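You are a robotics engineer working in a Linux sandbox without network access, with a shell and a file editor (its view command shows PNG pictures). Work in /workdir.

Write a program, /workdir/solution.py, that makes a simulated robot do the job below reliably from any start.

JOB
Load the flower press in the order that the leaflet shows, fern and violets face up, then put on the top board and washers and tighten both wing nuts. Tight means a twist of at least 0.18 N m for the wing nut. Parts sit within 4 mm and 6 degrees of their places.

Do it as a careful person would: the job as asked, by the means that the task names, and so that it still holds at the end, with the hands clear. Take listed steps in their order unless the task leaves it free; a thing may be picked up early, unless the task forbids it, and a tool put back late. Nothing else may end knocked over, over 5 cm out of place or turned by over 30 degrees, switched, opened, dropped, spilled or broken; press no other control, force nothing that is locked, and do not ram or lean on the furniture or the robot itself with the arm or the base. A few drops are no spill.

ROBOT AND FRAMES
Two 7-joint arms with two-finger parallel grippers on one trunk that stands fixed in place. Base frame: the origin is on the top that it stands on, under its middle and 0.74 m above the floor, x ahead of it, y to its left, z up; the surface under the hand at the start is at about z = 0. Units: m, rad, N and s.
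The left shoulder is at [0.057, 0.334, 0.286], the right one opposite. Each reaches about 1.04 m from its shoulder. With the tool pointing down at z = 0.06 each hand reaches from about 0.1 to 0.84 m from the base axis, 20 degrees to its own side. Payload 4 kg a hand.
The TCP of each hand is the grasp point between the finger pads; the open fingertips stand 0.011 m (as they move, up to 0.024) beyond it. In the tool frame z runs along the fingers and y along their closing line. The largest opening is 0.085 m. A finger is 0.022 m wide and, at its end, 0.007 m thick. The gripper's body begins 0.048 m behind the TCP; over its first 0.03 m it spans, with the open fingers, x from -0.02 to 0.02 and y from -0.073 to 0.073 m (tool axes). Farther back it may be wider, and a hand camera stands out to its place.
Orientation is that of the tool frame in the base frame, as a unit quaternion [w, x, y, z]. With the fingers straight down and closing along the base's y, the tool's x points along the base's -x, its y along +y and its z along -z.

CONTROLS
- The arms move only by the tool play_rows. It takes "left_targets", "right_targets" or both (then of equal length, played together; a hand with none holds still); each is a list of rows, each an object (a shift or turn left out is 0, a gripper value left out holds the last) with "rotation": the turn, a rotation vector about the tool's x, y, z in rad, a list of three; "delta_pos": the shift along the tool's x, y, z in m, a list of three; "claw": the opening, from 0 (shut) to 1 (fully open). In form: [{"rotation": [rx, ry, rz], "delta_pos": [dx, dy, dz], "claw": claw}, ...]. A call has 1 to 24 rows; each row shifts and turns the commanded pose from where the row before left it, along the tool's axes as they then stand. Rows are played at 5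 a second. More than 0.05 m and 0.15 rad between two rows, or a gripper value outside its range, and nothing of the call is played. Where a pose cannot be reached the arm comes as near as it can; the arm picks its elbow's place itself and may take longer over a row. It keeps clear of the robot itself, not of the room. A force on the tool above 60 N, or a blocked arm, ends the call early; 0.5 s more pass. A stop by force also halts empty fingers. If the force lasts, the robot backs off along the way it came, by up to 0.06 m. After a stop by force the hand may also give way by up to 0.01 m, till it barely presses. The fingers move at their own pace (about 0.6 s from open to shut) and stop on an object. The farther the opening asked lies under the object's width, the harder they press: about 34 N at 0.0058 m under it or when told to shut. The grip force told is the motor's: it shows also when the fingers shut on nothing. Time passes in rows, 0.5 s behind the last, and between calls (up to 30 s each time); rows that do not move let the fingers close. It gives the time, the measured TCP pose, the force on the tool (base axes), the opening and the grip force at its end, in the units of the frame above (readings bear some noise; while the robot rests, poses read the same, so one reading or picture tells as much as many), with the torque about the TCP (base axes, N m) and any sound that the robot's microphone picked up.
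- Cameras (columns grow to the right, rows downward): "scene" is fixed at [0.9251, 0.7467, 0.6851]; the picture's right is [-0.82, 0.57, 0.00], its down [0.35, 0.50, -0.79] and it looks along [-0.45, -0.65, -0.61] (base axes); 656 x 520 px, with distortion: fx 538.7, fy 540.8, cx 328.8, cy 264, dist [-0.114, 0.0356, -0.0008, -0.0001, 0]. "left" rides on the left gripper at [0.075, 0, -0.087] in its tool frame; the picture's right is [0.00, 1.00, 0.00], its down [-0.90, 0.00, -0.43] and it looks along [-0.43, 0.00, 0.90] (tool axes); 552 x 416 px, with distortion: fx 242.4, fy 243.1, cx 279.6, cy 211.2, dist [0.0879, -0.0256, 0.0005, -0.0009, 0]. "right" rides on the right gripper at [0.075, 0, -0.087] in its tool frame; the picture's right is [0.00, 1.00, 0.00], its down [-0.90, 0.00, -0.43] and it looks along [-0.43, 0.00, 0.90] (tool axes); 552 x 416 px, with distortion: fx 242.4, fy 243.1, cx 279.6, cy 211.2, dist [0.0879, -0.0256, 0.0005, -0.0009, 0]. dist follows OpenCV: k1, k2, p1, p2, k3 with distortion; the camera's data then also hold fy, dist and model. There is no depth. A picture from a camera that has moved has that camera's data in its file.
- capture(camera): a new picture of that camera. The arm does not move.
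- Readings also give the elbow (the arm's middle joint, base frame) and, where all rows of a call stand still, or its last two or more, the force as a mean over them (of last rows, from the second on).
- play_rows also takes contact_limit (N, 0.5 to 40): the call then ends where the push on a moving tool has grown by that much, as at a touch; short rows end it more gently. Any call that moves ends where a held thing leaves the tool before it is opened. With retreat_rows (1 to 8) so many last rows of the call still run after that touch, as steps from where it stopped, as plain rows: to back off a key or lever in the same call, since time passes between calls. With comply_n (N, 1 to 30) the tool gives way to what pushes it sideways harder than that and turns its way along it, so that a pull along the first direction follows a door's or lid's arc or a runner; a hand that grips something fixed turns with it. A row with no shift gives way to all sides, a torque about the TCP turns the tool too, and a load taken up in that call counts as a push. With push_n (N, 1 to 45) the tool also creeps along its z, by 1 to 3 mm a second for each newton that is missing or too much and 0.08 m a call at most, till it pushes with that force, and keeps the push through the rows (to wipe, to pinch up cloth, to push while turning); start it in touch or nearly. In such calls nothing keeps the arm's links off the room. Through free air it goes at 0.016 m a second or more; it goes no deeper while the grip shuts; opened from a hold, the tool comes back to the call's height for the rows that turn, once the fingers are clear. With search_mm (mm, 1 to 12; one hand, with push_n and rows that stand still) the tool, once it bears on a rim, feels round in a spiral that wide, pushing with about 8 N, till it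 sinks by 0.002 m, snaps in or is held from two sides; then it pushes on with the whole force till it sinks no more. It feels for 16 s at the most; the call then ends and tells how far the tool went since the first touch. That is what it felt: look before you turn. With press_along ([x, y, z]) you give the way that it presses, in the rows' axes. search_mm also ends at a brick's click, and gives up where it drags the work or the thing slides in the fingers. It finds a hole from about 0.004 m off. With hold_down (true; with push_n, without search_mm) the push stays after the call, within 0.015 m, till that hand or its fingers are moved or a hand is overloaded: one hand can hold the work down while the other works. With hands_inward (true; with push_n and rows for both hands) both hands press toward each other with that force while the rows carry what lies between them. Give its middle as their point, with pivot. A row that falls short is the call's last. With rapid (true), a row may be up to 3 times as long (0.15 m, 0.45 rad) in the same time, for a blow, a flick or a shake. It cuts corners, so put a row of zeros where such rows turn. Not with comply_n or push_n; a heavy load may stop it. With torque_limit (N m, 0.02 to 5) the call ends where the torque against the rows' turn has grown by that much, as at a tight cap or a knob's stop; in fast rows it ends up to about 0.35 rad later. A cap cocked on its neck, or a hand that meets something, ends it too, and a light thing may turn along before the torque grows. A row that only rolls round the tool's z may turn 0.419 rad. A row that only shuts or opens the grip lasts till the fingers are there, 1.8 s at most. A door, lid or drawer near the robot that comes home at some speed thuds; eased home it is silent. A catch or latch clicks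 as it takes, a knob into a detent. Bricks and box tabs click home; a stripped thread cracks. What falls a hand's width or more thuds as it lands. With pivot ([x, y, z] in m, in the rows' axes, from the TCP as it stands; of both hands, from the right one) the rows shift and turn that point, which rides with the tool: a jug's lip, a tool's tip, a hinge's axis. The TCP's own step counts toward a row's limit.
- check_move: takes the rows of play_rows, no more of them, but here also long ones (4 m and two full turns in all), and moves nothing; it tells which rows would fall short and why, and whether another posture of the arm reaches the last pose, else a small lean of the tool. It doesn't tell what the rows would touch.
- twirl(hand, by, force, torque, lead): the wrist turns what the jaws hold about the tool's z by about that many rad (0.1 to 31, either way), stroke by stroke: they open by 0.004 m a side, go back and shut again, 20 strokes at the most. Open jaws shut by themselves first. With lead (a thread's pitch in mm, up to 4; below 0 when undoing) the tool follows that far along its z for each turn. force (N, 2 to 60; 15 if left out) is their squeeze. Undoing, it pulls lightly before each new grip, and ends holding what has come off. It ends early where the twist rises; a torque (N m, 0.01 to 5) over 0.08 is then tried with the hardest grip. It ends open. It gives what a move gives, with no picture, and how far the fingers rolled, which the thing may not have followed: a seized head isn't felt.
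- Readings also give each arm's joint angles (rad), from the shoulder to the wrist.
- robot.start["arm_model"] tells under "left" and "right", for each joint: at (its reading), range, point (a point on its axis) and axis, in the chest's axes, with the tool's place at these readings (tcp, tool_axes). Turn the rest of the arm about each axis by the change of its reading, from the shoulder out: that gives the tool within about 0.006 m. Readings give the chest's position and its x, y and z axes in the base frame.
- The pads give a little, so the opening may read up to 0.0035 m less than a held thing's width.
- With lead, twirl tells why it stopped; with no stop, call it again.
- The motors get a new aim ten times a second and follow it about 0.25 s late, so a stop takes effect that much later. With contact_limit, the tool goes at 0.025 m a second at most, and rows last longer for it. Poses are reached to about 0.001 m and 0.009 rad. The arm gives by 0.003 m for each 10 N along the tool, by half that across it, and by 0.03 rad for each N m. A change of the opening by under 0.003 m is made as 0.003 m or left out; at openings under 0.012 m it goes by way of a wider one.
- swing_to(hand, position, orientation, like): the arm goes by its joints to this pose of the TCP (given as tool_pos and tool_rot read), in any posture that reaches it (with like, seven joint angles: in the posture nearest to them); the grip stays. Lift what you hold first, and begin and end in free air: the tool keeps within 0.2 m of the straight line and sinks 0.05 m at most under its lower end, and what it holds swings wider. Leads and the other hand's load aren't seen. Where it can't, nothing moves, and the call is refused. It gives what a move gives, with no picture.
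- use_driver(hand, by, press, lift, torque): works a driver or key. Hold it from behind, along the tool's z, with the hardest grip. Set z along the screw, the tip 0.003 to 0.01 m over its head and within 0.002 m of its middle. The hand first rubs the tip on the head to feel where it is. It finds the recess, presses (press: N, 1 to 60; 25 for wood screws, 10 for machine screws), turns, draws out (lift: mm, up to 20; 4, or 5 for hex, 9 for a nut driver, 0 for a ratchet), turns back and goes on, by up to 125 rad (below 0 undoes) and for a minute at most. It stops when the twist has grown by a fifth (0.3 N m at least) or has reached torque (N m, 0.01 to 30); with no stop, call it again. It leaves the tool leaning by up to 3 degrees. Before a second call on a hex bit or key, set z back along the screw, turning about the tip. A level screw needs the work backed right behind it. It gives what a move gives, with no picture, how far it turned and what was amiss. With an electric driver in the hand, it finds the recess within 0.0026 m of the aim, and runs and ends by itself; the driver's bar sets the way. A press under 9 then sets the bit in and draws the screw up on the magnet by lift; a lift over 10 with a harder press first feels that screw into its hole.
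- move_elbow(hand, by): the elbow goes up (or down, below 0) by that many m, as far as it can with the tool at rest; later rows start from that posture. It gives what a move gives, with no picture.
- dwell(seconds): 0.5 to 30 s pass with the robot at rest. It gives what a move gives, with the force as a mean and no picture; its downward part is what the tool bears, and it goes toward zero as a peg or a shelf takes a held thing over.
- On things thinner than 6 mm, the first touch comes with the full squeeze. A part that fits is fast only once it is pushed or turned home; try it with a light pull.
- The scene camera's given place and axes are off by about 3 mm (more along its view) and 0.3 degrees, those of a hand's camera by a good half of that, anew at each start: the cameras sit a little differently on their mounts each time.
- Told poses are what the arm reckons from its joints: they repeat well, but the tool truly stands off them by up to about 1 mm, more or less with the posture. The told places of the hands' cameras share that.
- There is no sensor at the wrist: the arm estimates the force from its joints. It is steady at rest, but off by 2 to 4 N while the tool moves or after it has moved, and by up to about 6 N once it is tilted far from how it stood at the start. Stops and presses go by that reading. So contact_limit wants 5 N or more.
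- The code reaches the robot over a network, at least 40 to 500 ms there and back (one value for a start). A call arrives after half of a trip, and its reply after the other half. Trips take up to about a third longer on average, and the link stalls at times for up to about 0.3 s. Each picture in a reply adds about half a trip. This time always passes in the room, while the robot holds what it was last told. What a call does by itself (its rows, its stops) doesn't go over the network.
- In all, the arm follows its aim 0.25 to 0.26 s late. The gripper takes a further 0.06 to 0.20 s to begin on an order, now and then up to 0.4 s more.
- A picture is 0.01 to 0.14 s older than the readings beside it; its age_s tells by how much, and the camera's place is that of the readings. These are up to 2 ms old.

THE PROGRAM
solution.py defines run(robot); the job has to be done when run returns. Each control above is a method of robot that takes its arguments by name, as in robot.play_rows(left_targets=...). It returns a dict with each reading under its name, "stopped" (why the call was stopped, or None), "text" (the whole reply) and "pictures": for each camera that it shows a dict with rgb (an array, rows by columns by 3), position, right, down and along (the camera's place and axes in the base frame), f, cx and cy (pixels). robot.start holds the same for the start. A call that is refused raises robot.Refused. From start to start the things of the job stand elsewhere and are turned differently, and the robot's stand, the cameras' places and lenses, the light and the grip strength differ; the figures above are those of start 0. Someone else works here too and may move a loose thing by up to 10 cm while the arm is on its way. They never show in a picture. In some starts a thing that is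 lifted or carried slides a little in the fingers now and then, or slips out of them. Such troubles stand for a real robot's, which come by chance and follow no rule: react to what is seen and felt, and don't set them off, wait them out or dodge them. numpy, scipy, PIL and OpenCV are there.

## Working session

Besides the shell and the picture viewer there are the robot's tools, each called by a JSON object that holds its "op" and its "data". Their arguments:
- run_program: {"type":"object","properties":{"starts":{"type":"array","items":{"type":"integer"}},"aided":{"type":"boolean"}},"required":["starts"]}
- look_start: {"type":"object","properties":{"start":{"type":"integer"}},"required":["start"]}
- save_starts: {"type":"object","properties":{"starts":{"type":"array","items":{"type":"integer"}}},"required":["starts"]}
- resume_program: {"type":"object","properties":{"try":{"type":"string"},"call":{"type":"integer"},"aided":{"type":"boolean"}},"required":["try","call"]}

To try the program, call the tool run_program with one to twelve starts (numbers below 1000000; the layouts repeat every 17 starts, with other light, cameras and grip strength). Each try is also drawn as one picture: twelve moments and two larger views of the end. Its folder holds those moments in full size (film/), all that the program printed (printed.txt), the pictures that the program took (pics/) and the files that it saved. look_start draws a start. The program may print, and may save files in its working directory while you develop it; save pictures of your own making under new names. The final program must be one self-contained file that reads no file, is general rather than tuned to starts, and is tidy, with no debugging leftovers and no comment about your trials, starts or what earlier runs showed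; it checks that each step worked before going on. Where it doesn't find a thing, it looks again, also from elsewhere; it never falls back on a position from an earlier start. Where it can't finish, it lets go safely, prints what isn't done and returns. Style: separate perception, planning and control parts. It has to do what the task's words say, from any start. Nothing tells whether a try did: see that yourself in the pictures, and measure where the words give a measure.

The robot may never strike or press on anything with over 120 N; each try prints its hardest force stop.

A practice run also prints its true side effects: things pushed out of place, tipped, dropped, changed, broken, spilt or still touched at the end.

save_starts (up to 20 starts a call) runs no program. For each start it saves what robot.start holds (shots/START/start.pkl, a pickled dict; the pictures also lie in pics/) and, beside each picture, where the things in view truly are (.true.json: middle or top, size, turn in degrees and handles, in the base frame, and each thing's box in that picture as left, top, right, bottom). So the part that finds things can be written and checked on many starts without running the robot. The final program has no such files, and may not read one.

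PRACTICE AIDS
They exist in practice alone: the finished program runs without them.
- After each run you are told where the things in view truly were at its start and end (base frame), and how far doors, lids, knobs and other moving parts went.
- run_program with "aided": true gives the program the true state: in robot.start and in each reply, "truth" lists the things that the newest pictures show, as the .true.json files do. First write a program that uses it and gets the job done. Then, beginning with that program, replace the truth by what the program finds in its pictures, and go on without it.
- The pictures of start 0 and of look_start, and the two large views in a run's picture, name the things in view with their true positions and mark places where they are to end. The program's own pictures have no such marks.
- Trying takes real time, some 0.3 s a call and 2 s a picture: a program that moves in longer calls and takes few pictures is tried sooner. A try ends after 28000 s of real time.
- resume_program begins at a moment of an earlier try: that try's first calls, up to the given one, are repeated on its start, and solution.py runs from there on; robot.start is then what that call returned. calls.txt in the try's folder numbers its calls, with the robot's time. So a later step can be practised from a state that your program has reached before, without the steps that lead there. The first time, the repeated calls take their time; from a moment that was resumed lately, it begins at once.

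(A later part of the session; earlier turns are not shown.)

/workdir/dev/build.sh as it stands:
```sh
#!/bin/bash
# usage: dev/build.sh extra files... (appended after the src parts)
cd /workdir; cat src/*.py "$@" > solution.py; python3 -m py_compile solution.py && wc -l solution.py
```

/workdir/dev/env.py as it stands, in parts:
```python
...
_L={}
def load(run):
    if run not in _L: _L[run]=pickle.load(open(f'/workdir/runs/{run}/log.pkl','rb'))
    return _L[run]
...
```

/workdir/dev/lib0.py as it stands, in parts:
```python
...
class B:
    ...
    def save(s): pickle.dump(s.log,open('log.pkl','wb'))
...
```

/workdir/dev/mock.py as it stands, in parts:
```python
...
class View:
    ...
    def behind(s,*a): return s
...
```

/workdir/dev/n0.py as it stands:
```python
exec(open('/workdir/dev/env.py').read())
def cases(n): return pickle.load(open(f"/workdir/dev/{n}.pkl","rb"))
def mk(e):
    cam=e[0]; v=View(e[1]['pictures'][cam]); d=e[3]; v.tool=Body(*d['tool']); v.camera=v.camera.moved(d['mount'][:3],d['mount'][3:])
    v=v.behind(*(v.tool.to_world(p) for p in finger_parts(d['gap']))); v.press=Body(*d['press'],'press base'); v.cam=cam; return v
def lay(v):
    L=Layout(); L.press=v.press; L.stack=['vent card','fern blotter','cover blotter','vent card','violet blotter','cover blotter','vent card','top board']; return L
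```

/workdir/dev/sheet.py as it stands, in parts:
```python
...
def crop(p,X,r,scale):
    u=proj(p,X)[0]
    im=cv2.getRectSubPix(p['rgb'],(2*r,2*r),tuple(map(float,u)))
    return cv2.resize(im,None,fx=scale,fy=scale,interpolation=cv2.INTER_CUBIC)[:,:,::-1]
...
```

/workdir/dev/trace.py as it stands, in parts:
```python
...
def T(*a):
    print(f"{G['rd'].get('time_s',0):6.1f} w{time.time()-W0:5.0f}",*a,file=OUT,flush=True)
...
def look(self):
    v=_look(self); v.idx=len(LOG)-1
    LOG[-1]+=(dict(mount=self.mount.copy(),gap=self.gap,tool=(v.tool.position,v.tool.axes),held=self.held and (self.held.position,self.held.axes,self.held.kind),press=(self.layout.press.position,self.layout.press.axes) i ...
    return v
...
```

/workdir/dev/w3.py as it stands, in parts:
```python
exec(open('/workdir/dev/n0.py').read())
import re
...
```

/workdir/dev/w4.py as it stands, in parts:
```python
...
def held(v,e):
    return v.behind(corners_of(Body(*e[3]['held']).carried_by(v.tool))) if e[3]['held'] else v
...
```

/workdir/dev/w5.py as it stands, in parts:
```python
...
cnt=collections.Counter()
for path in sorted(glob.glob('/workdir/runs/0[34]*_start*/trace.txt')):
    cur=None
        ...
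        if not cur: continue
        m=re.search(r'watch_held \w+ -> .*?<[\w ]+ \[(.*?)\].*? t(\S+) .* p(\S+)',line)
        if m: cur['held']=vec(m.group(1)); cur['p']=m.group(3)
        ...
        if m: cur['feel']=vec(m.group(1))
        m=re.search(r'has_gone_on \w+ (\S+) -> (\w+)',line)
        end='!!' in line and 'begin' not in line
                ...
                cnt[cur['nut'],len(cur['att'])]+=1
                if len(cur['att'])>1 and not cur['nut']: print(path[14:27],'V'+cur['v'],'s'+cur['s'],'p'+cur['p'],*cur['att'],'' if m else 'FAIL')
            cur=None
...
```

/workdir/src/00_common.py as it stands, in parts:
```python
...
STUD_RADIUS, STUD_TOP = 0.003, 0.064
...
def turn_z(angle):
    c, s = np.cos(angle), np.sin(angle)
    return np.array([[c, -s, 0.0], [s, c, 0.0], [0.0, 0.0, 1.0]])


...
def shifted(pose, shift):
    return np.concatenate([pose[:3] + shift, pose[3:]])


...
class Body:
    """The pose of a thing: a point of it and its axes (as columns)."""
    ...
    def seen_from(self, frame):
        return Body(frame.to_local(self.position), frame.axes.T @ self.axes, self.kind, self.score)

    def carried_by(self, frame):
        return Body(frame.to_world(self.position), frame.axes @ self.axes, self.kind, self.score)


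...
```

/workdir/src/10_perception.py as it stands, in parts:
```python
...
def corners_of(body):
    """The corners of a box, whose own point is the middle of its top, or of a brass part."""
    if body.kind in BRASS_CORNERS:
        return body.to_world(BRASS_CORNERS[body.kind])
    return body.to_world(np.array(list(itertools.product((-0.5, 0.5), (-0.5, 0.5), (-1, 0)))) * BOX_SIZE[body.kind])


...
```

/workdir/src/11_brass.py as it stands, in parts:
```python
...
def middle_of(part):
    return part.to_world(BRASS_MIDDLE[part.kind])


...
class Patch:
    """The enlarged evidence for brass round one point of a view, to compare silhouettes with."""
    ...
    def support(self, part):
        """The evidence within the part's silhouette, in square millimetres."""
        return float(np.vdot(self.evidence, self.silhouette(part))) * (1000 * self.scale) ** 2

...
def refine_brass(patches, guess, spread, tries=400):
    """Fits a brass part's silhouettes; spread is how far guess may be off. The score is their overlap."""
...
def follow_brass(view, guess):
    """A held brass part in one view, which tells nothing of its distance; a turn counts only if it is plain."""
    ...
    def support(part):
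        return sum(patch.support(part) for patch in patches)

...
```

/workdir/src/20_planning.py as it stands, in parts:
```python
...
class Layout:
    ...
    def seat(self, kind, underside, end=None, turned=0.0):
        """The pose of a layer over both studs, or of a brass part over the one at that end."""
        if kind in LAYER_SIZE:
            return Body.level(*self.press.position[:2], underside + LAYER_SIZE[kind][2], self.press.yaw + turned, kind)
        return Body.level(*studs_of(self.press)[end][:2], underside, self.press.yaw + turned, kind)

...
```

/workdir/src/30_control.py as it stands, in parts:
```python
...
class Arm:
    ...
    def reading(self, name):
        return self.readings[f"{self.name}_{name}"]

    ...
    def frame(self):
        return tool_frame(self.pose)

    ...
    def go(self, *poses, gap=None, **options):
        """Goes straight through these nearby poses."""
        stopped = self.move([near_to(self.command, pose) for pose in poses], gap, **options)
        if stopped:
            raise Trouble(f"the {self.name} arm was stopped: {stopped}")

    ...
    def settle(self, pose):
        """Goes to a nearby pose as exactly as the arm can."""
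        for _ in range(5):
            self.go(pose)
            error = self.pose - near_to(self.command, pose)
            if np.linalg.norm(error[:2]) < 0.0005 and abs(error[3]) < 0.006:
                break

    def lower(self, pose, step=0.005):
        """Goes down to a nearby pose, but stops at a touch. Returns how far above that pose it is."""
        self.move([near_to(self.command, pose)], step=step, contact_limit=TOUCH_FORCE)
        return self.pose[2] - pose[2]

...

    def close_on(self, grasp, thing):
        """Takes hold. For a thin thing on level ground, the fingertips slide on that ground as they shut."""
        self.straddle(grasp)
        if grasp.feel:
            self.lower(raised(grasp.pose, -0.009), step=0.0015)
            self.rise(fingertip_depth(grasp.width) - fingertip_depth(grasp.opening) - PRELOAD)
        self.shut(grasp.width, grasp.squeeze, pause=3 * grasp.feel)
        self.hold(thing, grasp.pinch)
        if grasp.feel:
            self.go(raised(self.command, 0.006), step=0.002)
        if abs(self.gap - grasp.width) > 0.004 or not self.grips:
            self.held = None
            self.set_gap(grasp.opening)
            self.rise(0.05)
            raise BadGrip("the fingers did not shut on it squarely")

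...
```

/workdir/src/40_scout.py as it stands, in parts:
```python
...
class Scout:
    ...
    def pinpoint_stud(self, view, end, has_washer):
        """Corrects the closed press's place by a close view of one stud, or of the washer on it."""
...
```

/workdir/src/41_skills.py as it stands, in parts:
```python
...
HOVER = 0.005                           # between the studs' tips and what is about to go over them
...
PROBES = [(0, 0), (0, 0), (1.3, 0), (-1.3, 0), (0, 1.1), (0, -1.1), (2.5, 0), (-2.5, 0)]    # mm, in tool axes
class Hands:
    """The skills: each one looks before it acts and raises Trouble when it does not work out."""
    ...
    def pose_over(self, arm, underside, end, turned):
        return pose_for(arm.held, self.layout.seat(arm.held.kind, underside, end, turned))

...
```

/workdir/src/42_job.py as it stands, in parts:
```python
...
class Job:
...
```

```bash
cd /workdir; sed "s/and not cur\['nut'\]/and cur['nut']/" dev/w5.py > /tmp/w5n.py; python3 /tmp/w5n.py | cut -c1-200; cat > dev/w6.py <<'E'
exec(open('/workdir/dev/n0.py').read())
import re
pins={}
for run,i,end,hw,res,e in cases('w_pin'):
    if not hw: pins[run,i]=(end,np.array(re.search(r'\[(.*?)\]',res).group(1).split(),float)/1000,float(re.search(r' s(\S+?)>',res).group(1)))
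D=[]
for run,i,end,res,e in cases('w_seen'):
    if (run,i-3) not in pins or res.startswith('None'): continue
    v=mk(e); L=lay(v); g=L.seat('washer',L.stack_top,end); stud=L.seat('stud',STUD_TOP,end)
    f=refine_brass([Patch(v.behind(corners_of(stud)),middle_of(g))],g,np.array([.002,.002,0,0,0,0]))
    d=v.tool.axes.T@((f.position-pins[run,i-3][1])*[1,1,0])*1000; D.append(d[:2])
D=np.array(D); print(len(D),D.mean(0),D.std(0)); print(np.round(D[:,0],1))
E
python3 dev/w6.py; cat > dev/w7.py <<'E'
exec(open('/workdir/dev/n0.py').read())
import re
ims=[]; allv=[]
for path in sorted(p[:-8] for p in glob.glob('runs/04[68]_start*/log.pkl')):
    run=path[5:]; out=''
    for line in open(path+'/trace.txt'):
        if 'close_on' in line and 'washer' in line and '->' in line: out+=' |'
        m=re.search(r'has_gone_on \w+ (\S+) -> (\w+)',line)
        if m and last: out+=m.group(2)[0]
        m=re.search(r'watch_held \w+ -> \(V(\d+),(.*?)\) <washer \[(.*?)\]',line)
        if 'watch_held' in line: last=m
        if m:
            e=load(run)[int(m.group(1))]; v=mk(e); h=Body(*e[3]['held']); h.position=np.array(m.group(3).split(),float)/1000
            g=h.carried_by(v.tool); p=Patch(v,middle_of(g)); allv.append((run,int(m.group(1)),h.position,e))
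            f=refine_brass([p],g,np.array([.002,.002,0,0,1.0,0]),200); t=f.seen_from(g); ang=np.degrees(np.arctan2(t.axes[0,2],t.axes[2,2]))
            out+=f' {ang:.0f}'+(f'({p.support(f)-p.support(g):.0f})' if abs(ang)>12 else '')
            if abs(ang)>12:
                im=crop(v,[],middle_of(g),half=0.018,n=110); cv2.putText(im,f'{run[-4:]} {m.group(1)} {ang:.0f}',(2,10),0,0.35,(255,255,255)); ims.append(im)
    print(run,out); _L.clear()
pickle.dump(allv,open('dev/w_held.pkl','wb'))
while len(ims)%14: ims.append(0*ims[0])
save(np.vstack([np.hstack(ims[i:i+14]) for i in range(0,len(ims),14)]))
E
python3 dev/w7.py
```

```text
031_start14/t V97 s0.96 p0.2 (-0.3,0.1 z28.7 sh6/6) (-1.4,-0.1 z26.6 sh8/8) (-0.4,-0.1 z26.6 sh8/2) 
031_start2/tr V106 s0.96 p0.2 (0.8,-0.1 z28.3 sh4/5) (-2.1,-0.2 z24.9 sh10/10) (0.1,-0.2 z26.1 sh2) 
031_start9/tr V96 s0.94 p-0.2 (-0.1,-0.5 z28.0 sh5/5) (-1.8,-0.8 z24.6 sh2) 
031_start9/tr V112 s0.92 p-0.0 (0.4,0.3 z29.4 sh6/5) (-2.5,-0.2 z26.0 sh8/8) (-1.4,-0.2 z25.6 sh9/9 F[-2.  -0.8]) 
039_start16/t V127 s0.89 p0.0 (-0.3,-0.3 z28.7 sh7/7) (-1.2,0.1 z27.1 sh3/3) 
039_start16/t V143 s0.75 p0.0 (-0.6,0.2 z28.9 sh7/7) (-0.9,-0.5 z27.5 sh9/9) (-0.4,-0.1 z27.6 sh8/8 F[-1.2  0.4]) 
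039_start7/tr V161 s0.94 p0.0 (0.5,-0.3 z28.2 sh7/7) (-1.2,-0.1 z27.0 sh8/2) 
039_start9/tr V83 s0.92 p0.0 (0.4,0.2 z28.9 sh5/5) (-2.5,1.0 z25.2 sh8/2) 
039_start9/tr V103 s0.96 p-0.1 (0.4,-0.3 z29.4 sh4/4) (-2.5,0.4 z25.7 sh1) 
044_start1700 V66 s0.96 p-0.1 (0.5,0.5 z28.4 sh8/8) (-0.2,0.4 z27.5 sh8/8) (0.9,-0.2 z27.8 sh8/1) 
044_start1701 V112 s0.92 p0.0 (0.4,0.0 z28.2 sh9/9) (0.8,-0.1 z28.9 sh3/3) 
044_start1704 V67 s0.92 p-0.1 (-0.3,0.2 z29.9 sh8/7) (-0.6,0.2 z28.6 sh2/2) 
044_start1706 V69 s0.97 p0.3 (0.1,-0.7 z28.7 sh7/7) (-1.2,0.1 z27.4 sh9/9) (0.9,0.6 z27.7 sh2) 
044_start1708 V68 s0.97 p-0.1 (0.3,-0.1 z28.5 sh7/7) (-0.9,-0.1 z27.5 sh9/9) (0.6,-0.3 z27.9 sh8/8 F[-0.1  0.9]) 
044_start1709 V59 s0.96 p-0.2 (-0.0,0.1 z28.2 sh9/9) (1.2,-0.9 z29.2 sh2/2) 
044_start1711 V104 s0.91 p-0.0 (0.4,-0.6 z28.2 sh6/6) (-1.8,-0.2 z25.6 sh10/10) (-0.1,0.5 z26.5 sh2) 
046_start1713 V78 s0.92 p12.3 (0.8,-0.6 z28.7 sh6/6) (-4.2,-0.4 z26.2 sh2/2) 
046_start1718 V88 s0.89 p-0.2 (-0.2,-0.1 z29.1 sh8/8) (-1.2,-0.2 z28.2 sh2/2) 
046_start1719 V93 s0.97 p-0.1 (0.0,-0.6 z28.4 sh8/7) (-0.4,-0.0 z27.1 sh2) 
048_start1725 V86 s0.92 p0.1 (0.4,-0.4 z27.7 sh7/7) (-1.0,-0.2 z26.5 sh2/2) 
048_start1725 V98 s0.96 p0.0 (-0.1,-0.0 z27.8 sh7/7) (-1.4,-0.2 z26.2 sh9/9) (0.9,0.4 z26.5 sh2) 
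048_start1727 V64 s0.88 p0.2 (0.2,0.1 z29.1 sh9/9) (-0.1,0.1 z29.5 sh8/8) (2.3,-0.0 z29.1 sh9/9 F[-1.4 -1.6]) 
048_start1730 V62 s0.96 p0.0 (0.1,-0.4 z28.2 sh5/5) (-2.5,0.5 z24.8 sh2) 
[((False, 1), 70), ((False, 2), 19), ((False, 3), 11), ((True, 1), 68), ((True, 2), 13), ((True, 3), 10)]
34 [-0.19  0.07] [0.77 0.3 ]
[ 1.  -0.3  0.1 -0.9  0.3  0.8 -0.1 -0.1 -0.2 -0.2  1.2 -0.7  0.2 -1.9  0.8  1.1 -0.6 -0.6 -0.6 -0.3 -0.  -1.3  0.  -1.   0.1  1.1 -1.6 -1.4 -1.  -0.2 -0.5 -0.1  0.1  0.6]
046_start1712  | 4 3 3 1T | 1 2 -0 0T
046_start1713  | 0 3 5 0T | -2 2 2 -9T
046_start1714  | 3 3 -0 -11F -5 -15(11)T | 3 2 2 -2T
046_start1715  | 1 1 2 -4F -3 -21(13)T | 0 4 1 0T
046_start1716  | 2 1 1 -9T | 1 2 2 -2T
046_start1717  | 3 2 -0 -3T | 3 5 5 -15(9)T
046_start1718  | 12 12 12(5) | -1 1 3 -1F 3 -8T | 2 2 3 5T
046_start1719  | -0 0 | -1 0 3 -10T | 1 1 | 1 3 1 1T
046_start1720  | 1 1 4 8T | 1 6 -1 -1T
046_start1721  | 3 6 -1 -0T | -1 2 -0 -5T
046_start1722  | 2 2 1 -24(15)F -12 -37(27)F -12(13) -20(20)T | 3 1 4 -8F -4 -11T
046_start1723  | 1 3 3 -2F 4 -3T | -2 -0 1 -10T
048_start1724  | 1 5 -1 -2T | -4 -2 2 -8F 1 -10T
048_start1725  | 2 1 -1 -4T | 2 1 1 -4T
048_start1726  | -1 2 1 -22(18)F -13(10) -20(16)F -9 -16(15)F -25(9) | 2 1 | | 1 4 1 -2T | 2 2 2 -10F -5 -15(13)F -4 -19(21)T
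048_start1727  | 1 4 1 -11T | 1 1 3 -10T
048_start1728  | 1 4 4 1T | -3 1 4 -25(22)F -12(10) -36(30)T
048_start1729  | 4 5 3 3T | 3 8 -0 -5T
048_start1730  | -0 2 3 -1F 1 2T | -5 -0 4 -36(29)T
048_start1731  | 3 4 2 -23(22)F -8 -26(23)F -9 -26(18)T | 4 2 -4 -19(16)F -13(12) -20(18)F -19(17) -23(19)T
048_start1732  | 0 1 0 -20(17)T | 1 5 0 4T
048_start1733  | 1 -2 -0 -13(11)F -3 -15(13)T | 3 1 3 1T
048_start1734  | -1 1 5 -18(6)T | -0 -2 -4 -10F -4 -29(10)T
048_start1735  | 1 -3 0 -10T | -1 -1 -0 -5T | 12 12 8 2T
```

View /workdir/dev/a.png

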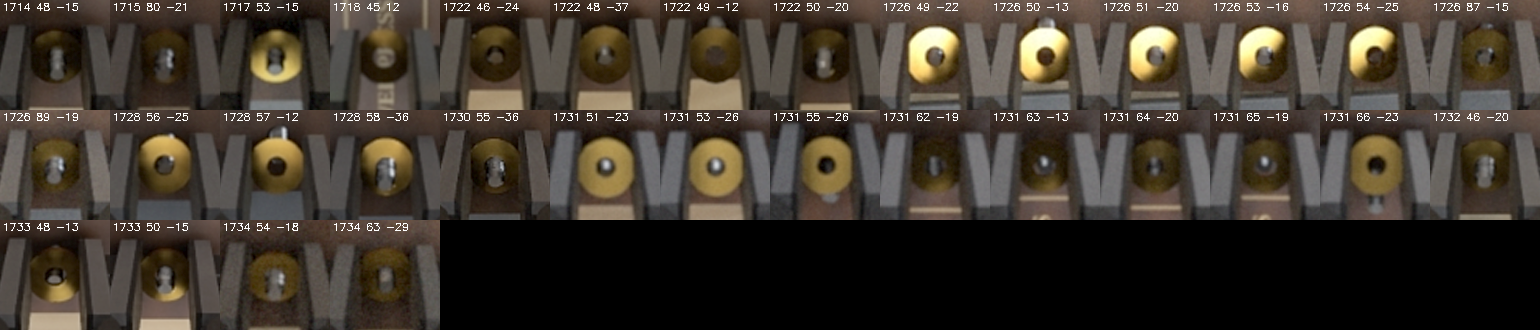

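```bash
cd /workdir; ls -la --time-style=full-iso runs/049_*/printed.txt | cut -c30-; cp solution.py dev/solution_049.py; sed -n 1,200p dev/trace.py | cut -c1-220 | head -90
```

```text
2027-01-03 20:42:47.445514581 +0000 runs/049_start1736/printed.txt
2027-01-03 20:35:03.433495010 +0000 runs/049_start1737/printed.txt
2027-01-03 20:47:56.077527598 +0000 runs/049_start1738/printed.txt
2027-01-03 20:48:32.579238275 +0000 runs/049_start1739/printed.txt
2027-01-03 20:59:35.502678854 +0000 runs/049_start1740/printed.txt


# ---- dev tracing ----
import pickle, time, traceback, functools
np.set_printoptions(precision=1, suppress=True, linewidth=220)
W0=time.time(); LOG=[]; OUT=open('trace.txt','w'); G={}
def T(*a):
    print(f"{G['rd'].get('time_s',0):6.1f} w{time.time()-W0:5.0f}",*a,file=OUT,flush=True)
def fmt(x):
    if isinstance(x,Body): return f"<{x.kind} {x.position*1000} y{np.degrees(x.yaw):.1f} t{np.degrees(x.tilt):.1f} r{np.degrees(np.arcsin(np.clip(x.axes[2,0],-1,1))):.0f} s{x.score:.2f}>"
    if isinstance(x,Arm): return x.name
    if isinstance(x,View): return f"V{getattr(x,'idx','')}"
    if isinstance(x,Option): return f"Opt({x.arm.name} {fmt(x.free[0])} c{x.cost:.0f})"
    if isinstance(x,Grasp): return f"Grasp({fmt(x.pose)} feel={x.feel} c{x.cost:.0f})"
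    if isinstance(x,np.ndarray) and x.shape==(6,): return f"{x[:3]*1000}{np.degrees(x[3:])}"
    if isinstance(x,(float,np.floating)): return f"{x:.4f}"
    if isinstance(x,(tuple,list)): return '('+','.join(fmt(i) for i in x)+')'
    if callable(x) or hasattr(x,'__next__'): return '..'
    return str(x)
def traced(owner,name,extra=None,args=True):
    f=globals()[name] if owner is None else getattr(owner,name)
    @functools.wraps(f)
    def g(*a,**k):
        A=' '.join(fmt(x) for x in a if not isinstance(x,(Hands,Scout,Job))) if args else ''
        try: r=f(*a,**k)
        except Trouble as e:
            T('!!',name,A,type(e).__name__,e); raise
        T(name,A,'->',fmt(r),extra(*a) if extra else ''); return r
    if owner is None: globals()[name]=g
    else: setattr(owner,name,g)
class Spy:
    def __init__(s,r): s.r=r; s.start=r.start; s.Refused=getattr(r,'Refused',Exception)
    def __getattr__(s,n):
        def f(**k):
            r=getattr(s.r,n)(**k)
            if n=='capture':
                LOG.append((k['camera'],r,{a:b for a,b in G['rd'].items() if a not in('pictures','truth','text','arm_model')}))
            elif n=='check_move':
                if 'every row' not in r['text']: T('   check:',r['text'][:200].replace('\n',' '))
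            elif n=='dwell': pass
            elif n!='play_rows' or 'search_mm' in k: T('   ',n,r.get('stopped'),r['text'][:r['text'].find('time_s')][:500].replace('\n',' '))
            elif r.get('stopped') and 'as much as was asked' not in r['stopped']: T('    stop',r['stopped'][:150])
            G['calls']=G.get('calls',0)+1
            snd=[l[:200] for l in r['text'].split('\n') if any(w in l.lower() for w in ('microphone','sound','heard','thud','crack','click'))]
            if snd: T('    SOUND',snd)
            return r
        return f
_look=Arm.look
def look(self):
    v=_look(self); v.idx=len(LOG)-1
    LOG[-1]+=(dict(mount=self.mount.copy(),gap=self.gap,tool=(v.tool.position,v.tool.axes),held=self.held and (self.held.position,self.held.axes,self.held.kind),press=(self.layout.press.position,self.layout.press.axes) i
    return v
Arm.look=look
def TRACE():
    traced(None,'begin',lambda *a:'',False)
    traced(Arm,'settle',lambda s,p:'err '+fmt(s.pose-near_to(s.command,p)))
    traced(Arm,'lower',lambda s,p,*a:'err '+fmt(s.pose-near_to(s.command,p))+' F'+str(s.reading('wrist_force')))
    traced(Arm,'let_go',lambda s,*a:fmt(s.pose-s.command)+f' gap {s.gap}'); traced(Arm,'shut',lambda s,w,*a,**k:f"gap {s.gap} F {s.reading('finger_force')} {fmt(s.pose)}"); traced(Arm,'sweep'); traced(Arm,'tug',lambda s,
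    traced(Arm,'close_on',lambda s,g,*_:f"gap {s.gap} F {s.reading('finger_force')} J {np.array(s.reading('joint angles'))}")
    traced(Scout,'survey',lambda s:fmt([s.layout.leaflet,s.layout.press,*s.layout.racks])+str(len(s.layout.layers)))
    traced(Scout,'calibrate',lambda s,a:str(a.mount*1000))
    traced(Scout,'measure_press',lambda s,v:fmt(s.layout.press))
    traced(Scout,'search_press'); traced(Scout,'examine_layer'); traced(None,'find_fallen'); traced(None,'stud_in_bore'); traced(Arm,'note_miss',lambda s:fmt(s.held)); traced(Arm,'feels_tight'); traced(Arm,'spin',lambda 
    for n in ('measure_nut_on_stud','steady_press','has_gone_on','measure_brass','seen_on_stud','put_aside','set_down','hand_over'): traced(Hands,n)
    traced(Hands,'watch_held',lambda s,a:fmt(a.held)+f" p{np.degrees(upright_pitch(a.held)):.1f}")
    traced(Hands,'lift',lambda s,a,*_:fmt(a.held),False)
    for n in ('load_layer','put_on_stud','tighten'): traced(Job,n,lambda *a:'======')
def plain(x):
    if isinstance(x,Body): return ('B',x.position.tolist(),x.axes.tolist(),x.kind,float(x.score))
    if isinstance(x,np.ndarray): return ('A',x.tolist())
    if isinstance(x,list): return [plain(i) for i in x]
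    return x
def unplain(x):
    if isinstance(x,tuple) and x[0] in ('A','B'): return Body(np.array(x[1]),np.array(x[2]),x[3],x[4]) if x[0]=='B' else np.array(x[1])
    if isinstance(x,list): return [unplain(i) for i in x]
    return x
def state(job):
    return dict(layout={k:plain(v) for k,v in vars(job.layout).items()},brass=plain(job.scout.brass),
                arms=[{k:plain(getattr(a,k)) for k in ('offset','command','mount','held','parked')} for a in job.arms])
def restore(job,s):
    for k,v in s['layout'].items(): setattr(job.layout,k,unplain(v))
    job.scout.brass=unplain(s['brass'])
    for a,d in zip(job.arms,s['arms']):
        for k,v in d.items(): setattr(a,k,unplain(v))
STATES={}
_persist=Job.persist
def persist(self,step,*a):
    STATES[G.get('calls',0)]=state(self); T('@call',G.get('calls',0),step.__name__,*a); return _persist(self,step,*a)
Job.persist=persist
_init=Job.__init__
```

```bash
cd /workdir; sed -n 90,130p dev/trace.py | cut -c1-200; cat > dev/exp_aim.py <<'E'

def tilt_of(view,arm):
    g=arm.held.carried_by(view.tool); p=Patch(view,middle_of(g))
    g.axes=turn_z(g.yaw)
    sp=np.array([.002,.002,0,0,1.0,0]) if g.kind=='washer' else np.array([.002,.002,0,1.0,0,0])
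    f=refine_brass([p],g,sp,200); n=view.tool.axes.T@f.axes[:,2]
    return np.degrees(np.arctan2(n[0],-n[2]))
_thread=Hands.thread_on
def thread_on(self,arm,final_height,end,turned):
    if end is None: return _thread(self,arm,final_height,end,turned)
    kind=arm.held.kind
    def trial(dx,dy):
        arm.go(self.pose_over(arm, STUD_TOP + HOVER + 0.025, end, turned))
        v=arm.look(); t=tilt_of(v,arm)
        thing=follow_brass(v.behind(*[corners_of(self.layout.seat("washer", self.layout.stack_top, e)) for e in (0, 1)]*(kind!='washer')),arm.held.carried_by(v.tool)); arm.held=thing.seen_from(v.tool)
        f=self.scout.pinpoint_stud(v.behind(corners_of(thing)), end, kind == "wing nut")
        aside = arm.frame.axes @ [dx,dy, 0] / 1000
        arm.go(shifted(self.pose_over(arm, STUD_TOP + HOVER, end, turned), aside))
        arm.settle(shifted(self.pose_over(arm, STUD_TOP + HOVER, end, turned), aside))
        goal = shifted(self.pose_over(arm, STUD_TOP-0.0055, end, turned), aside)
        f0=np.array(arm.reading('wrist_force'))
        short=arm.lower(goal, step=0.0007)
        e=arm.frame.axes.T@(arm.pose-goal)[:3]*1000
        T('EXP',kind,arm.name,f'd {dx:.1f} {dy:.1f} short {short*1000:.1f} e {e[0]:.1f} {e[1]:.1f} tilt0 {t:.0f} held',arm.held.position*1000,'stud',f.position*1000,'F',np.array(arm.reading('wrist_force'))-f0)
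        arm.go(shifted(self.pose_over(arm, STUD_TOP + HOVER, end, turned), aside),step=0.004)
        return short<0.002
    good=[]
    if trial(-0.7,0): good.append(-0.7)
    for seq in ((-1.4,-2.1,-2.8),(0,0.7,1.4)):
        for dx in seq:
            if trial(dx,0): good.append(dx)
            elif good: break
    c=np.mean(good) if good else -0.7
    PROBES[:]=[(c,0),(c,0),(c-1,0),(c+1,0),(c,1),(c,-1)]
    return _thread(self,arm,final_height,end,turned)
Hands.thread_on=thread_on
Job.tighten_both=lambda s: None
ATTEMPTS=3
E
dev/build.sh dev/trace.py dev/exp_aim.py; python3 -c "import solution"
```

```text
_init=Job.__init__
def init(self,robot):
    _init(self,robot); G['rd']=self.arms[0].readings; G['job']=self
Job.__init__=init
_run=run
def run(robot):
    G['rd']={}; TRACE(); t0=time.process_time()
    try: (G.get('main') or _run)(Spy(robot))
    except Exception: traceback.print_exc(file=OUT); print(traceback.format_exc()[-200:])
    finally:
        print('robot time',G['rd'].get('time_s'),'cpu',round(time.process_time()-t0),'pics',len(LOG)); OUT.flush()
        pickle.dump(LOG,open('log.pkl','wb')); pickle.dump(STATES,open('states.pkl','wb'))
3044 solution.py
```

{"op": "run_program", "data": {"starts": [1737,1731,1722,1724,1725,1733], "aided": true}}

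```text
start 1737: the program ran to its end; ended at 805 s after 647 calls; force stops 0; side effects: none; picture: runs/050_start1737/film.png
truly, at the start (base frame, m): press base middle [0.45, -0.02, 0.032], turned 90.0 degrees; vent card middle [0.598, -0.289, 0.016], turned 80.0 degrees; fern blotter middle [0.431, 0.245, 0.015], turned 96.0 degrees; cover blotter middle [0.437, -0.26, 0.015], turned 80.0 degrees; vent card middle [0.356, -0.246, 0.016], turned 80.0 degrees; violet blotter middle [0.518, -0.274, 0.015], turned 80.0 degrees; cover blotter middle [0.595, 0.263, 0.015], turned 96.0 degrees; vent card middle [0.513, 0.254, 0.016], turned 96.0 degrees; top board middle [0.35, 0.237, 0.02], turned 96.0 degrees; washer middle [0.414, -0.392, 0.015], turned 80.0 degrees; washer middle [0.418, 0.379, 0.015], turned 96.0 degrees; wing nut middle [0.515, -0.401, 0.013], turned 78.0 degrees; wing nut middle [0.497, 0.387, 0.016], turned -174.0 degrees; left sheet rack middle [0.473, -0.293, 0.009], turned 80.0 degrees; right sheet rack middle [0.469, 0.276, 0.009], turned 96.0 degrees; flower press leaflet middle [0.17, -0.014, 0.133], turned 92.0 degrees
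truly, at the end (base frame, m): press base middle [0.449, -0.018, 0.032], turned 91.0 degrees; vent card middle [0.45, -0.017, 0.028], turned 92.0 degrees; fern blotter middle [0.45, -0.017, 0.024], turned 92.0 degrees; vent card middle [0.449, -0.017, 0.021], turned 92.0 degrees; violet blotter middle [0.45, -0.018, 0.031], turned 92.0 degrees; top board middle [0.45, -0.018, 0.042], turned 92.0 degrees; washer middle [0.45, -0.09, 0.049], turned -170.0 degrees; washer middle [0.447, 0.054, 0.049], turned 32.0 degrees; wing nut middle [0.448, 0.054, 0.066], turned -5.0 degrees; wing nut middle [0.451, -0.09, 0.066], turned -179.0 degrees; seedling tray middle [0.38, 0.81, 0.194], turned -90.0 degrees; moisture meter middle [0.65, 0.767, 0.17], turned -90.0 degrees
Done: the press is loaded and both wing nuts are tight.
robot time 804.7 cpu 37 pics 124

start 1731: the program ran to its end; ended at 580 s after 510 calls; force stops 0; side effects: flower nut0 is still touched; picture: runs/050_start1731/film.png
truly, at the start (base frame, m): press base middle [0.404, 0.012, 0.032], turned 132.0 degrees; vent card middle [0.384, -0.253, 0.016], turned 49.0 degrees; fern blotter middle [0.593, 0.176, 0.015], turned 48.0 degrees; cover blotter middle [0.259, -0.147, 0.015], turned 49.0 degrees; vent card middle [0.197, -0.093, 0.016], turned 49.0 degrees; violet blotter middle [0.321, -0.2, 0.015], turned 49.0 degrees; cover blotter middle [0.714, 0.066, 0.015], turned 48.0 degrees; vent card middle [0.653, 0.121, 0.016], turned 48.0 degrees; top board middle [0.532, 0.231, 0.02], turned 48.0 degrees; washer middle [0.683, 0.275, 0.015], turned 48.0 degrees; wing nut middle [0.2, -0.288, 0.013], turned 112.0 degrees; wing nut middle [0.742, 0.221, 0.016], turned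 138.0 degrees; flower press leaflet middle [0.216, 0.188, 0.133], turned 41.0 degrees; right sheet rack middle [0.64, 0.168, 0.009], turned 48.0 degrees; left sheet rack middle [0.273, -0.193, 0.009], turned 49.0 degrees
truly, at the end (base frame, m): press base middle [0.402, 0.015, 0.032], turned 132.0 degrees; vent card middle [0.402, 0.015, 0.035], turned 132.0 degrees; fern blotter middle [0.402, 0.014, 0.024], turned 132.0 degrees; cover blotter middle [0.401, 0.015, 0.026], turned 131.0 degrees; vent card middle [0.402, 0.014, 0.021], turned -49.0 degrees; violet blotter middle [0.402, 0.015, 0.031], turned 131.0 degrees; cover blotter middle [0.403, 0.015, 0.032], turned -49.0 degrees; vent card middle [0.403, 0.014, 0.028], turned -48.0 degrees; top board middle [0.402, 0.015, 0.042], turned -48.0 degrees; washer middle [0.45, -0.04, 0.049], turned 102.0 degrees; washer middle [0.354, 0.069, 0.049], turned 109.0 degrees; wing nut middle [0.328, -0.614, 0.34], turned -150.0 degrees; wing nut middle [0.354, 0.069, 0.066], turned 42.0 degrees
Trouble: the fern blotter slipped out of the left hand.
Trouble: the top board does not lie flat on the stack.
Trouble: the wing nut slipped out of the left hand.
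Trouble: no arm can get there.
Trouble: no arm can get there.
Trouble: no arm can get there.
Giving up, as a step failed 3 times. Not done: putting on the wing nuts, tightening the wing nuts.
robot time 580.1 cpu 35 pics 100

start 1722: the program ran to its end; ended at 571 s after 487 calls; force stops 0; side effects: none; picture: runs/050_start1722/film.png
truly, at the start (base frame, m): press base middle [0.418, -0.006, 0.032], turned 112.0 degrees; vent card middle [0.353, -0.261, 0.016], turned 43.0 degrees; fern blotter middle [0.599, 0.203, 0.015], turned 48.0 degrees; cover blotter middle [0.242, -0.141, 0.015], turned 43.0 degrees; vent card middle [0.186, -0.08, 0.016], turned 43.0 degrees; violet blotter middle [0.298, -0.201, 0.015], turned 43.0 degrees; cover blotter middle [0.722, 0.094, 0.015], turned 48.0 degrees; vent card middle [0.66, 0.149, 0.016], turned 48.0 degrees; top board middle [0.538, 0.258, 0.02], turned 48.0 degrees; washer middle [0.144, -0.233, 0.015], turned 43.0 degrees; washer middle [0.689, 0.303, 0.015], turned 48.0 degrees; wing nut middle [0.199, -0.291, 0.016], turned 133.0 degrees; wing nut middle [0.749, 0.249, 0.016], turned 138.0 degrees; flower press leaflet middle [0.227, 0.2, 0.133], turned 42.0 degrees; left sheet rack middle [0.251, -0.188, 0.009], turned 43.0 degrees; right sheet rack middle [0.647, 0.195, 0.009], turned 48.0 degrees
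truly, at the end (base frame, m): press base middle [0.415, -0.004, 0.032], turned 112.0 degrees; vent card middle [0.415, -0.004, 0.035], turned 112.0 degrees; fern blotter middle [0.415, -0.004, 0.024], turned -68.0 degrees; cover blotter middle [0.415, -0.004, 0.026], turned 112.0 degrees; vent card middle [0.414, -0.004, 0.021], turned -68.0 degrees; violet blotter middle [0.415, -0.004, 0.031], turned 112.0 degrees; cover blotter middle [0.415, -0.004, 0.032], turned 112.0 degrees; vent card middle [0.415, -0.004, 0.028], turned 112.0 degrees; top board middle [0.415, -0.004, 0.042], turned -68.0 degrees; washer middle [0.442, -0.07, 0.049], turned 45.0 degrees; washer middle [0.388, 0.063, 0.049], turned -18.0 degrees; wing nut middle [0.388, 0.063, 0.066], turned 21.0 degrees; wing nut middle [0.442, -0.071, 0.066], turned 22.0 degrees
Done: the press is loaded and both wing nuts are tight.
robot time 570.5 cpu 25 pics 93

start 1724: the program ran to its end; ended at 714 s after 603 calls; force stops 0; side effects: none; picture: runs/050_start1724/film.png
truly, at the start (base frame, m): press base middle [0.445, 0.021, 0.032], turned 45.0 degrees; vent card middle [0.376, -0.244, 0.016], turned 47.0 degrees; fern blotter middle [0.595, 0.201, 0.015], turned 46.0 degrees; cover blotter middle [0.256, -0.132, 0.015], turned 47.0 degrees; vent card middle [0.196, -0.076, 0.016], turned 47.0 degrees; violet blotter middle [0.316, -0.188, 0.015], turned 47.0 degrees; cover blotter middle [0.713, 0.087, 0.015], turned 46.0 degrees; vent card middle [0.654, 0.144, 0.016], turned 46.0 degrees; top board middle [0.536, 0.258, 0.02], turned 46.0 degrees; washer middle [0.689, 0.296, 0.015], turned 46.0 degrees; wing nut middle [0.223, -0.286, 0.016], turned 137.0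 degrees; wing nut middle [0.731, 0.371, 0.007], turned 141.0 degrees; flower press leaflet middle [0.273, 0.241, 0.133], turned 40.0 degrees; left sheet rack middle [0.268, -0.179, 0.009], turned 47.0 degrees; right sheet rack middle [0.642, 0.191, 0.009], turned 46.0 degrees
truly, at the end (base frame, m): press base middle [0.447, 0.021, 0.032], turned 46.0 degrees; fern blotter middle [0.446, 0.02, 0.024], turned -135.0 degrees; cover blotter middle [0.446, 0.021, 0.026], turned 46.0 degrees; vent card middle [0.447, 0.021, 0.021], turned 45.0 degrees; violet blotter middle [0.447, 0.021, 0.031], turned 46.0 degrees; cover blotter middle [0.446, 0.021, 0.032], turned 45.0 degrees; vent card middle [0.448, 0.021, 0.028], turned 46.0 degrees; top board middle [0.446, 0.02, 0.042], turned 46.0 degrees; washer middle [0.497, 0.072, 0.049], turned -22.0 degrees; washer middle [0.396, -0.03, 0.049], turned 112.0 degrees; wing nut middle [0.396, -0.03, 0.066], turned -45.0 degrees; wing nut middle [0.497, 0.073, 0.066], turned 139.0 degrees
Trouble: the fingers did not shut on it squarely.
Done: the press is loaded and both wing nuts are tight.
robot time 714.0 cpu 39 pics 115

start 1725: the program ran to its end; ended at 805 s after 596 calls; force stops 0; side effects: none; picture: runs/050_start1725/film.png
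truly, at the start (base frame, m): press base middle [0.426, -0.018, 0.032], turned 110.0 degrees; vent card middle [0.374, -0.245, 0.016], turned 45.0 degrees; fern blotter middle [0.604, 0.223, 0.015], turned 40.0 degrees; cover blotter middle [0.258, -0.129, 0.015], turned 45.0 degrees; vent card middle [0.2, -0.071, 0.016], turned 45.0 degrees; violet blotter middle [0.316, -0.187, 0.015], turned 45.0 degrees; cover blotter middle [0.71, 0.097, 0.015], turned 40.0 degrees; vent card middle [0.657, 0.16, 0.016], turned 40.0 degrees; top board middle [0.552, 0.286, 0.02], turned 40.0 degrees; washer middle [0.164, -0.225, 0.015], turned 45.0 degrees; washer middle [0.707, 0.308, 0.015], turned 40.0 degrees; wing nut middle [0.215, -0.327, 0.007], turned -93.0 degrees; wing nut middle [0.759, 0.247, 0.016], turned 130.0 degrees; flower press leaflet middle [0.274, 0.24, 0.133], turned 45.0 degrees; right sheet rack middle [0.651, 0.208, 0.009], turned 40.0 degrees; left sheet rack middle [0.269, -0.177, 0.009], turned 45.0 degrees
truly, at the end (base frame, m): press base middle [0.426, -0.017, 0.032], turned 110.0 degrees; fern blotter middle [0.427, -0.016, 0.024], turned -70.0 degrees; vent card middle [0.426, -0.017, 0.021], turned -70.0 degrees; violet blotter middle [0.427, -0.016, 0.031], turned 110.0 degrees; cover blotter middle [0.426, -0.016, 0.032], turned -70.0 degrees; vent card middle [0.427, -0.016, 0.028], turned -70.0 degrees; top board middle [0.427, -0.016, 0.042], turned -70.0 degrees; washer middle [0.451, -0.084, 0.049], turned 82.0 degrees; washer middle [0.403, 0.051, 0.049], turned -99.0 degrees; wing nut middle [0.45, -0.085, 0.066], turned -160.0 degrees; wing nut middle [0.402, 0.051, 0.066], turned 19.0 degrees
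Done: the press is loaded and both wing nuts are tight.
robot time 804.5 cpu 36 pics 112

start 1733: the program ran to its end; ended at 788 s after 710 calls; force stops 0; side effects: none; picture: runs/050_start1733/film.png
truly, at the start (base frame, m): press base middle [0.445, 0.01, 0.032], turned -48.0 degrees; vent card middle [0.385, -0.263, 0.016], turned 45.0 degrees; fern blotter middle [0.581, 0.183, 0.015], turned 49.0 degrees; cover blotter middle [0.269, -0.146, 0.015], turned 45.0 degrees; vent card middle [0.212, -0.088, 0.016], turned 45.0 degrees; violet blotter middle [0.327, -0.204, 0.015], turned 45.0 degrees; cover blotter middle [0.704, 0.075, 0.015], turned 49.0 degrees; vent card middle [0.642, 0.129, 0.016], turned 49.0 degrees; top board middle [0.519, 0.237, 0.02], turned 49.0 degrees; washer middle [0.175, -0.241, 0.015], turned 45.0 degrees; washer middle [0.67, 0.284, 0.015], turned 49.0 degrees; wing nut middle [0.231, -0.298, 0.016], turned 135.0 degrees; wing nut middle [0.691, 0.4, 0.007], turned -107.0 degrees; flower press leaflet middle [0.237, 0.192, 0.133], turned 43.0 degrees; left sheet rack middle [0.28, -0.193, 0.009], turned 45.0 degrees; right sheet rack middle [0.629, 0.176, 0.009], turned 49.0 degrees
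truly, at the end (base frame, m): press base middle [0.441, 0.014, 0.032], turned -46.0 degrees; vent card middle [0.443, 0.015, 0.035], turned 134.0 degrees; fern blotter middle [0.441, 0.014, 0.024], turned -46.0 degrees; cover blotter middle [0.442, 0.015, 0.026], turned 135.0 degrees; vent card middle [0.442, 0.014, 0.021], turned 134.0 degrees; violet blotter middle [0.442, 0.014, 0.031], turned 134.0 degrees; cover blotter middle [0.441, 0.015, 0.032], turned -46.0 degrees; vent card middle [0.441, 0.014, 0.028], turned -46.0 degrees; top board middle [0.441, 0.015, 0.042], turned -45.0 degrees; washer middle [0.492, -0.037, 0.049], turned 88.0 degrees; washer middle [0.392, 0.066, 0.049], turned 20.0 degrees; wing nut middle [0.391, 0.066, 0.066], turned -137.0 degrees; wing nut middle [0.492, -0.037, 0.066], turned 115.0 degrees
Trouble: the vent card does not go over the studs.
Trouble: the vent card does not go over the studs.
Trouble: the cover blotter slipped out of the left hand.
Trouble: the wing nut slipped out of the right hand.
Done: the press is loaded and both wing nuts are tight.
robot time 788.0 cpu 39 pics 127
```

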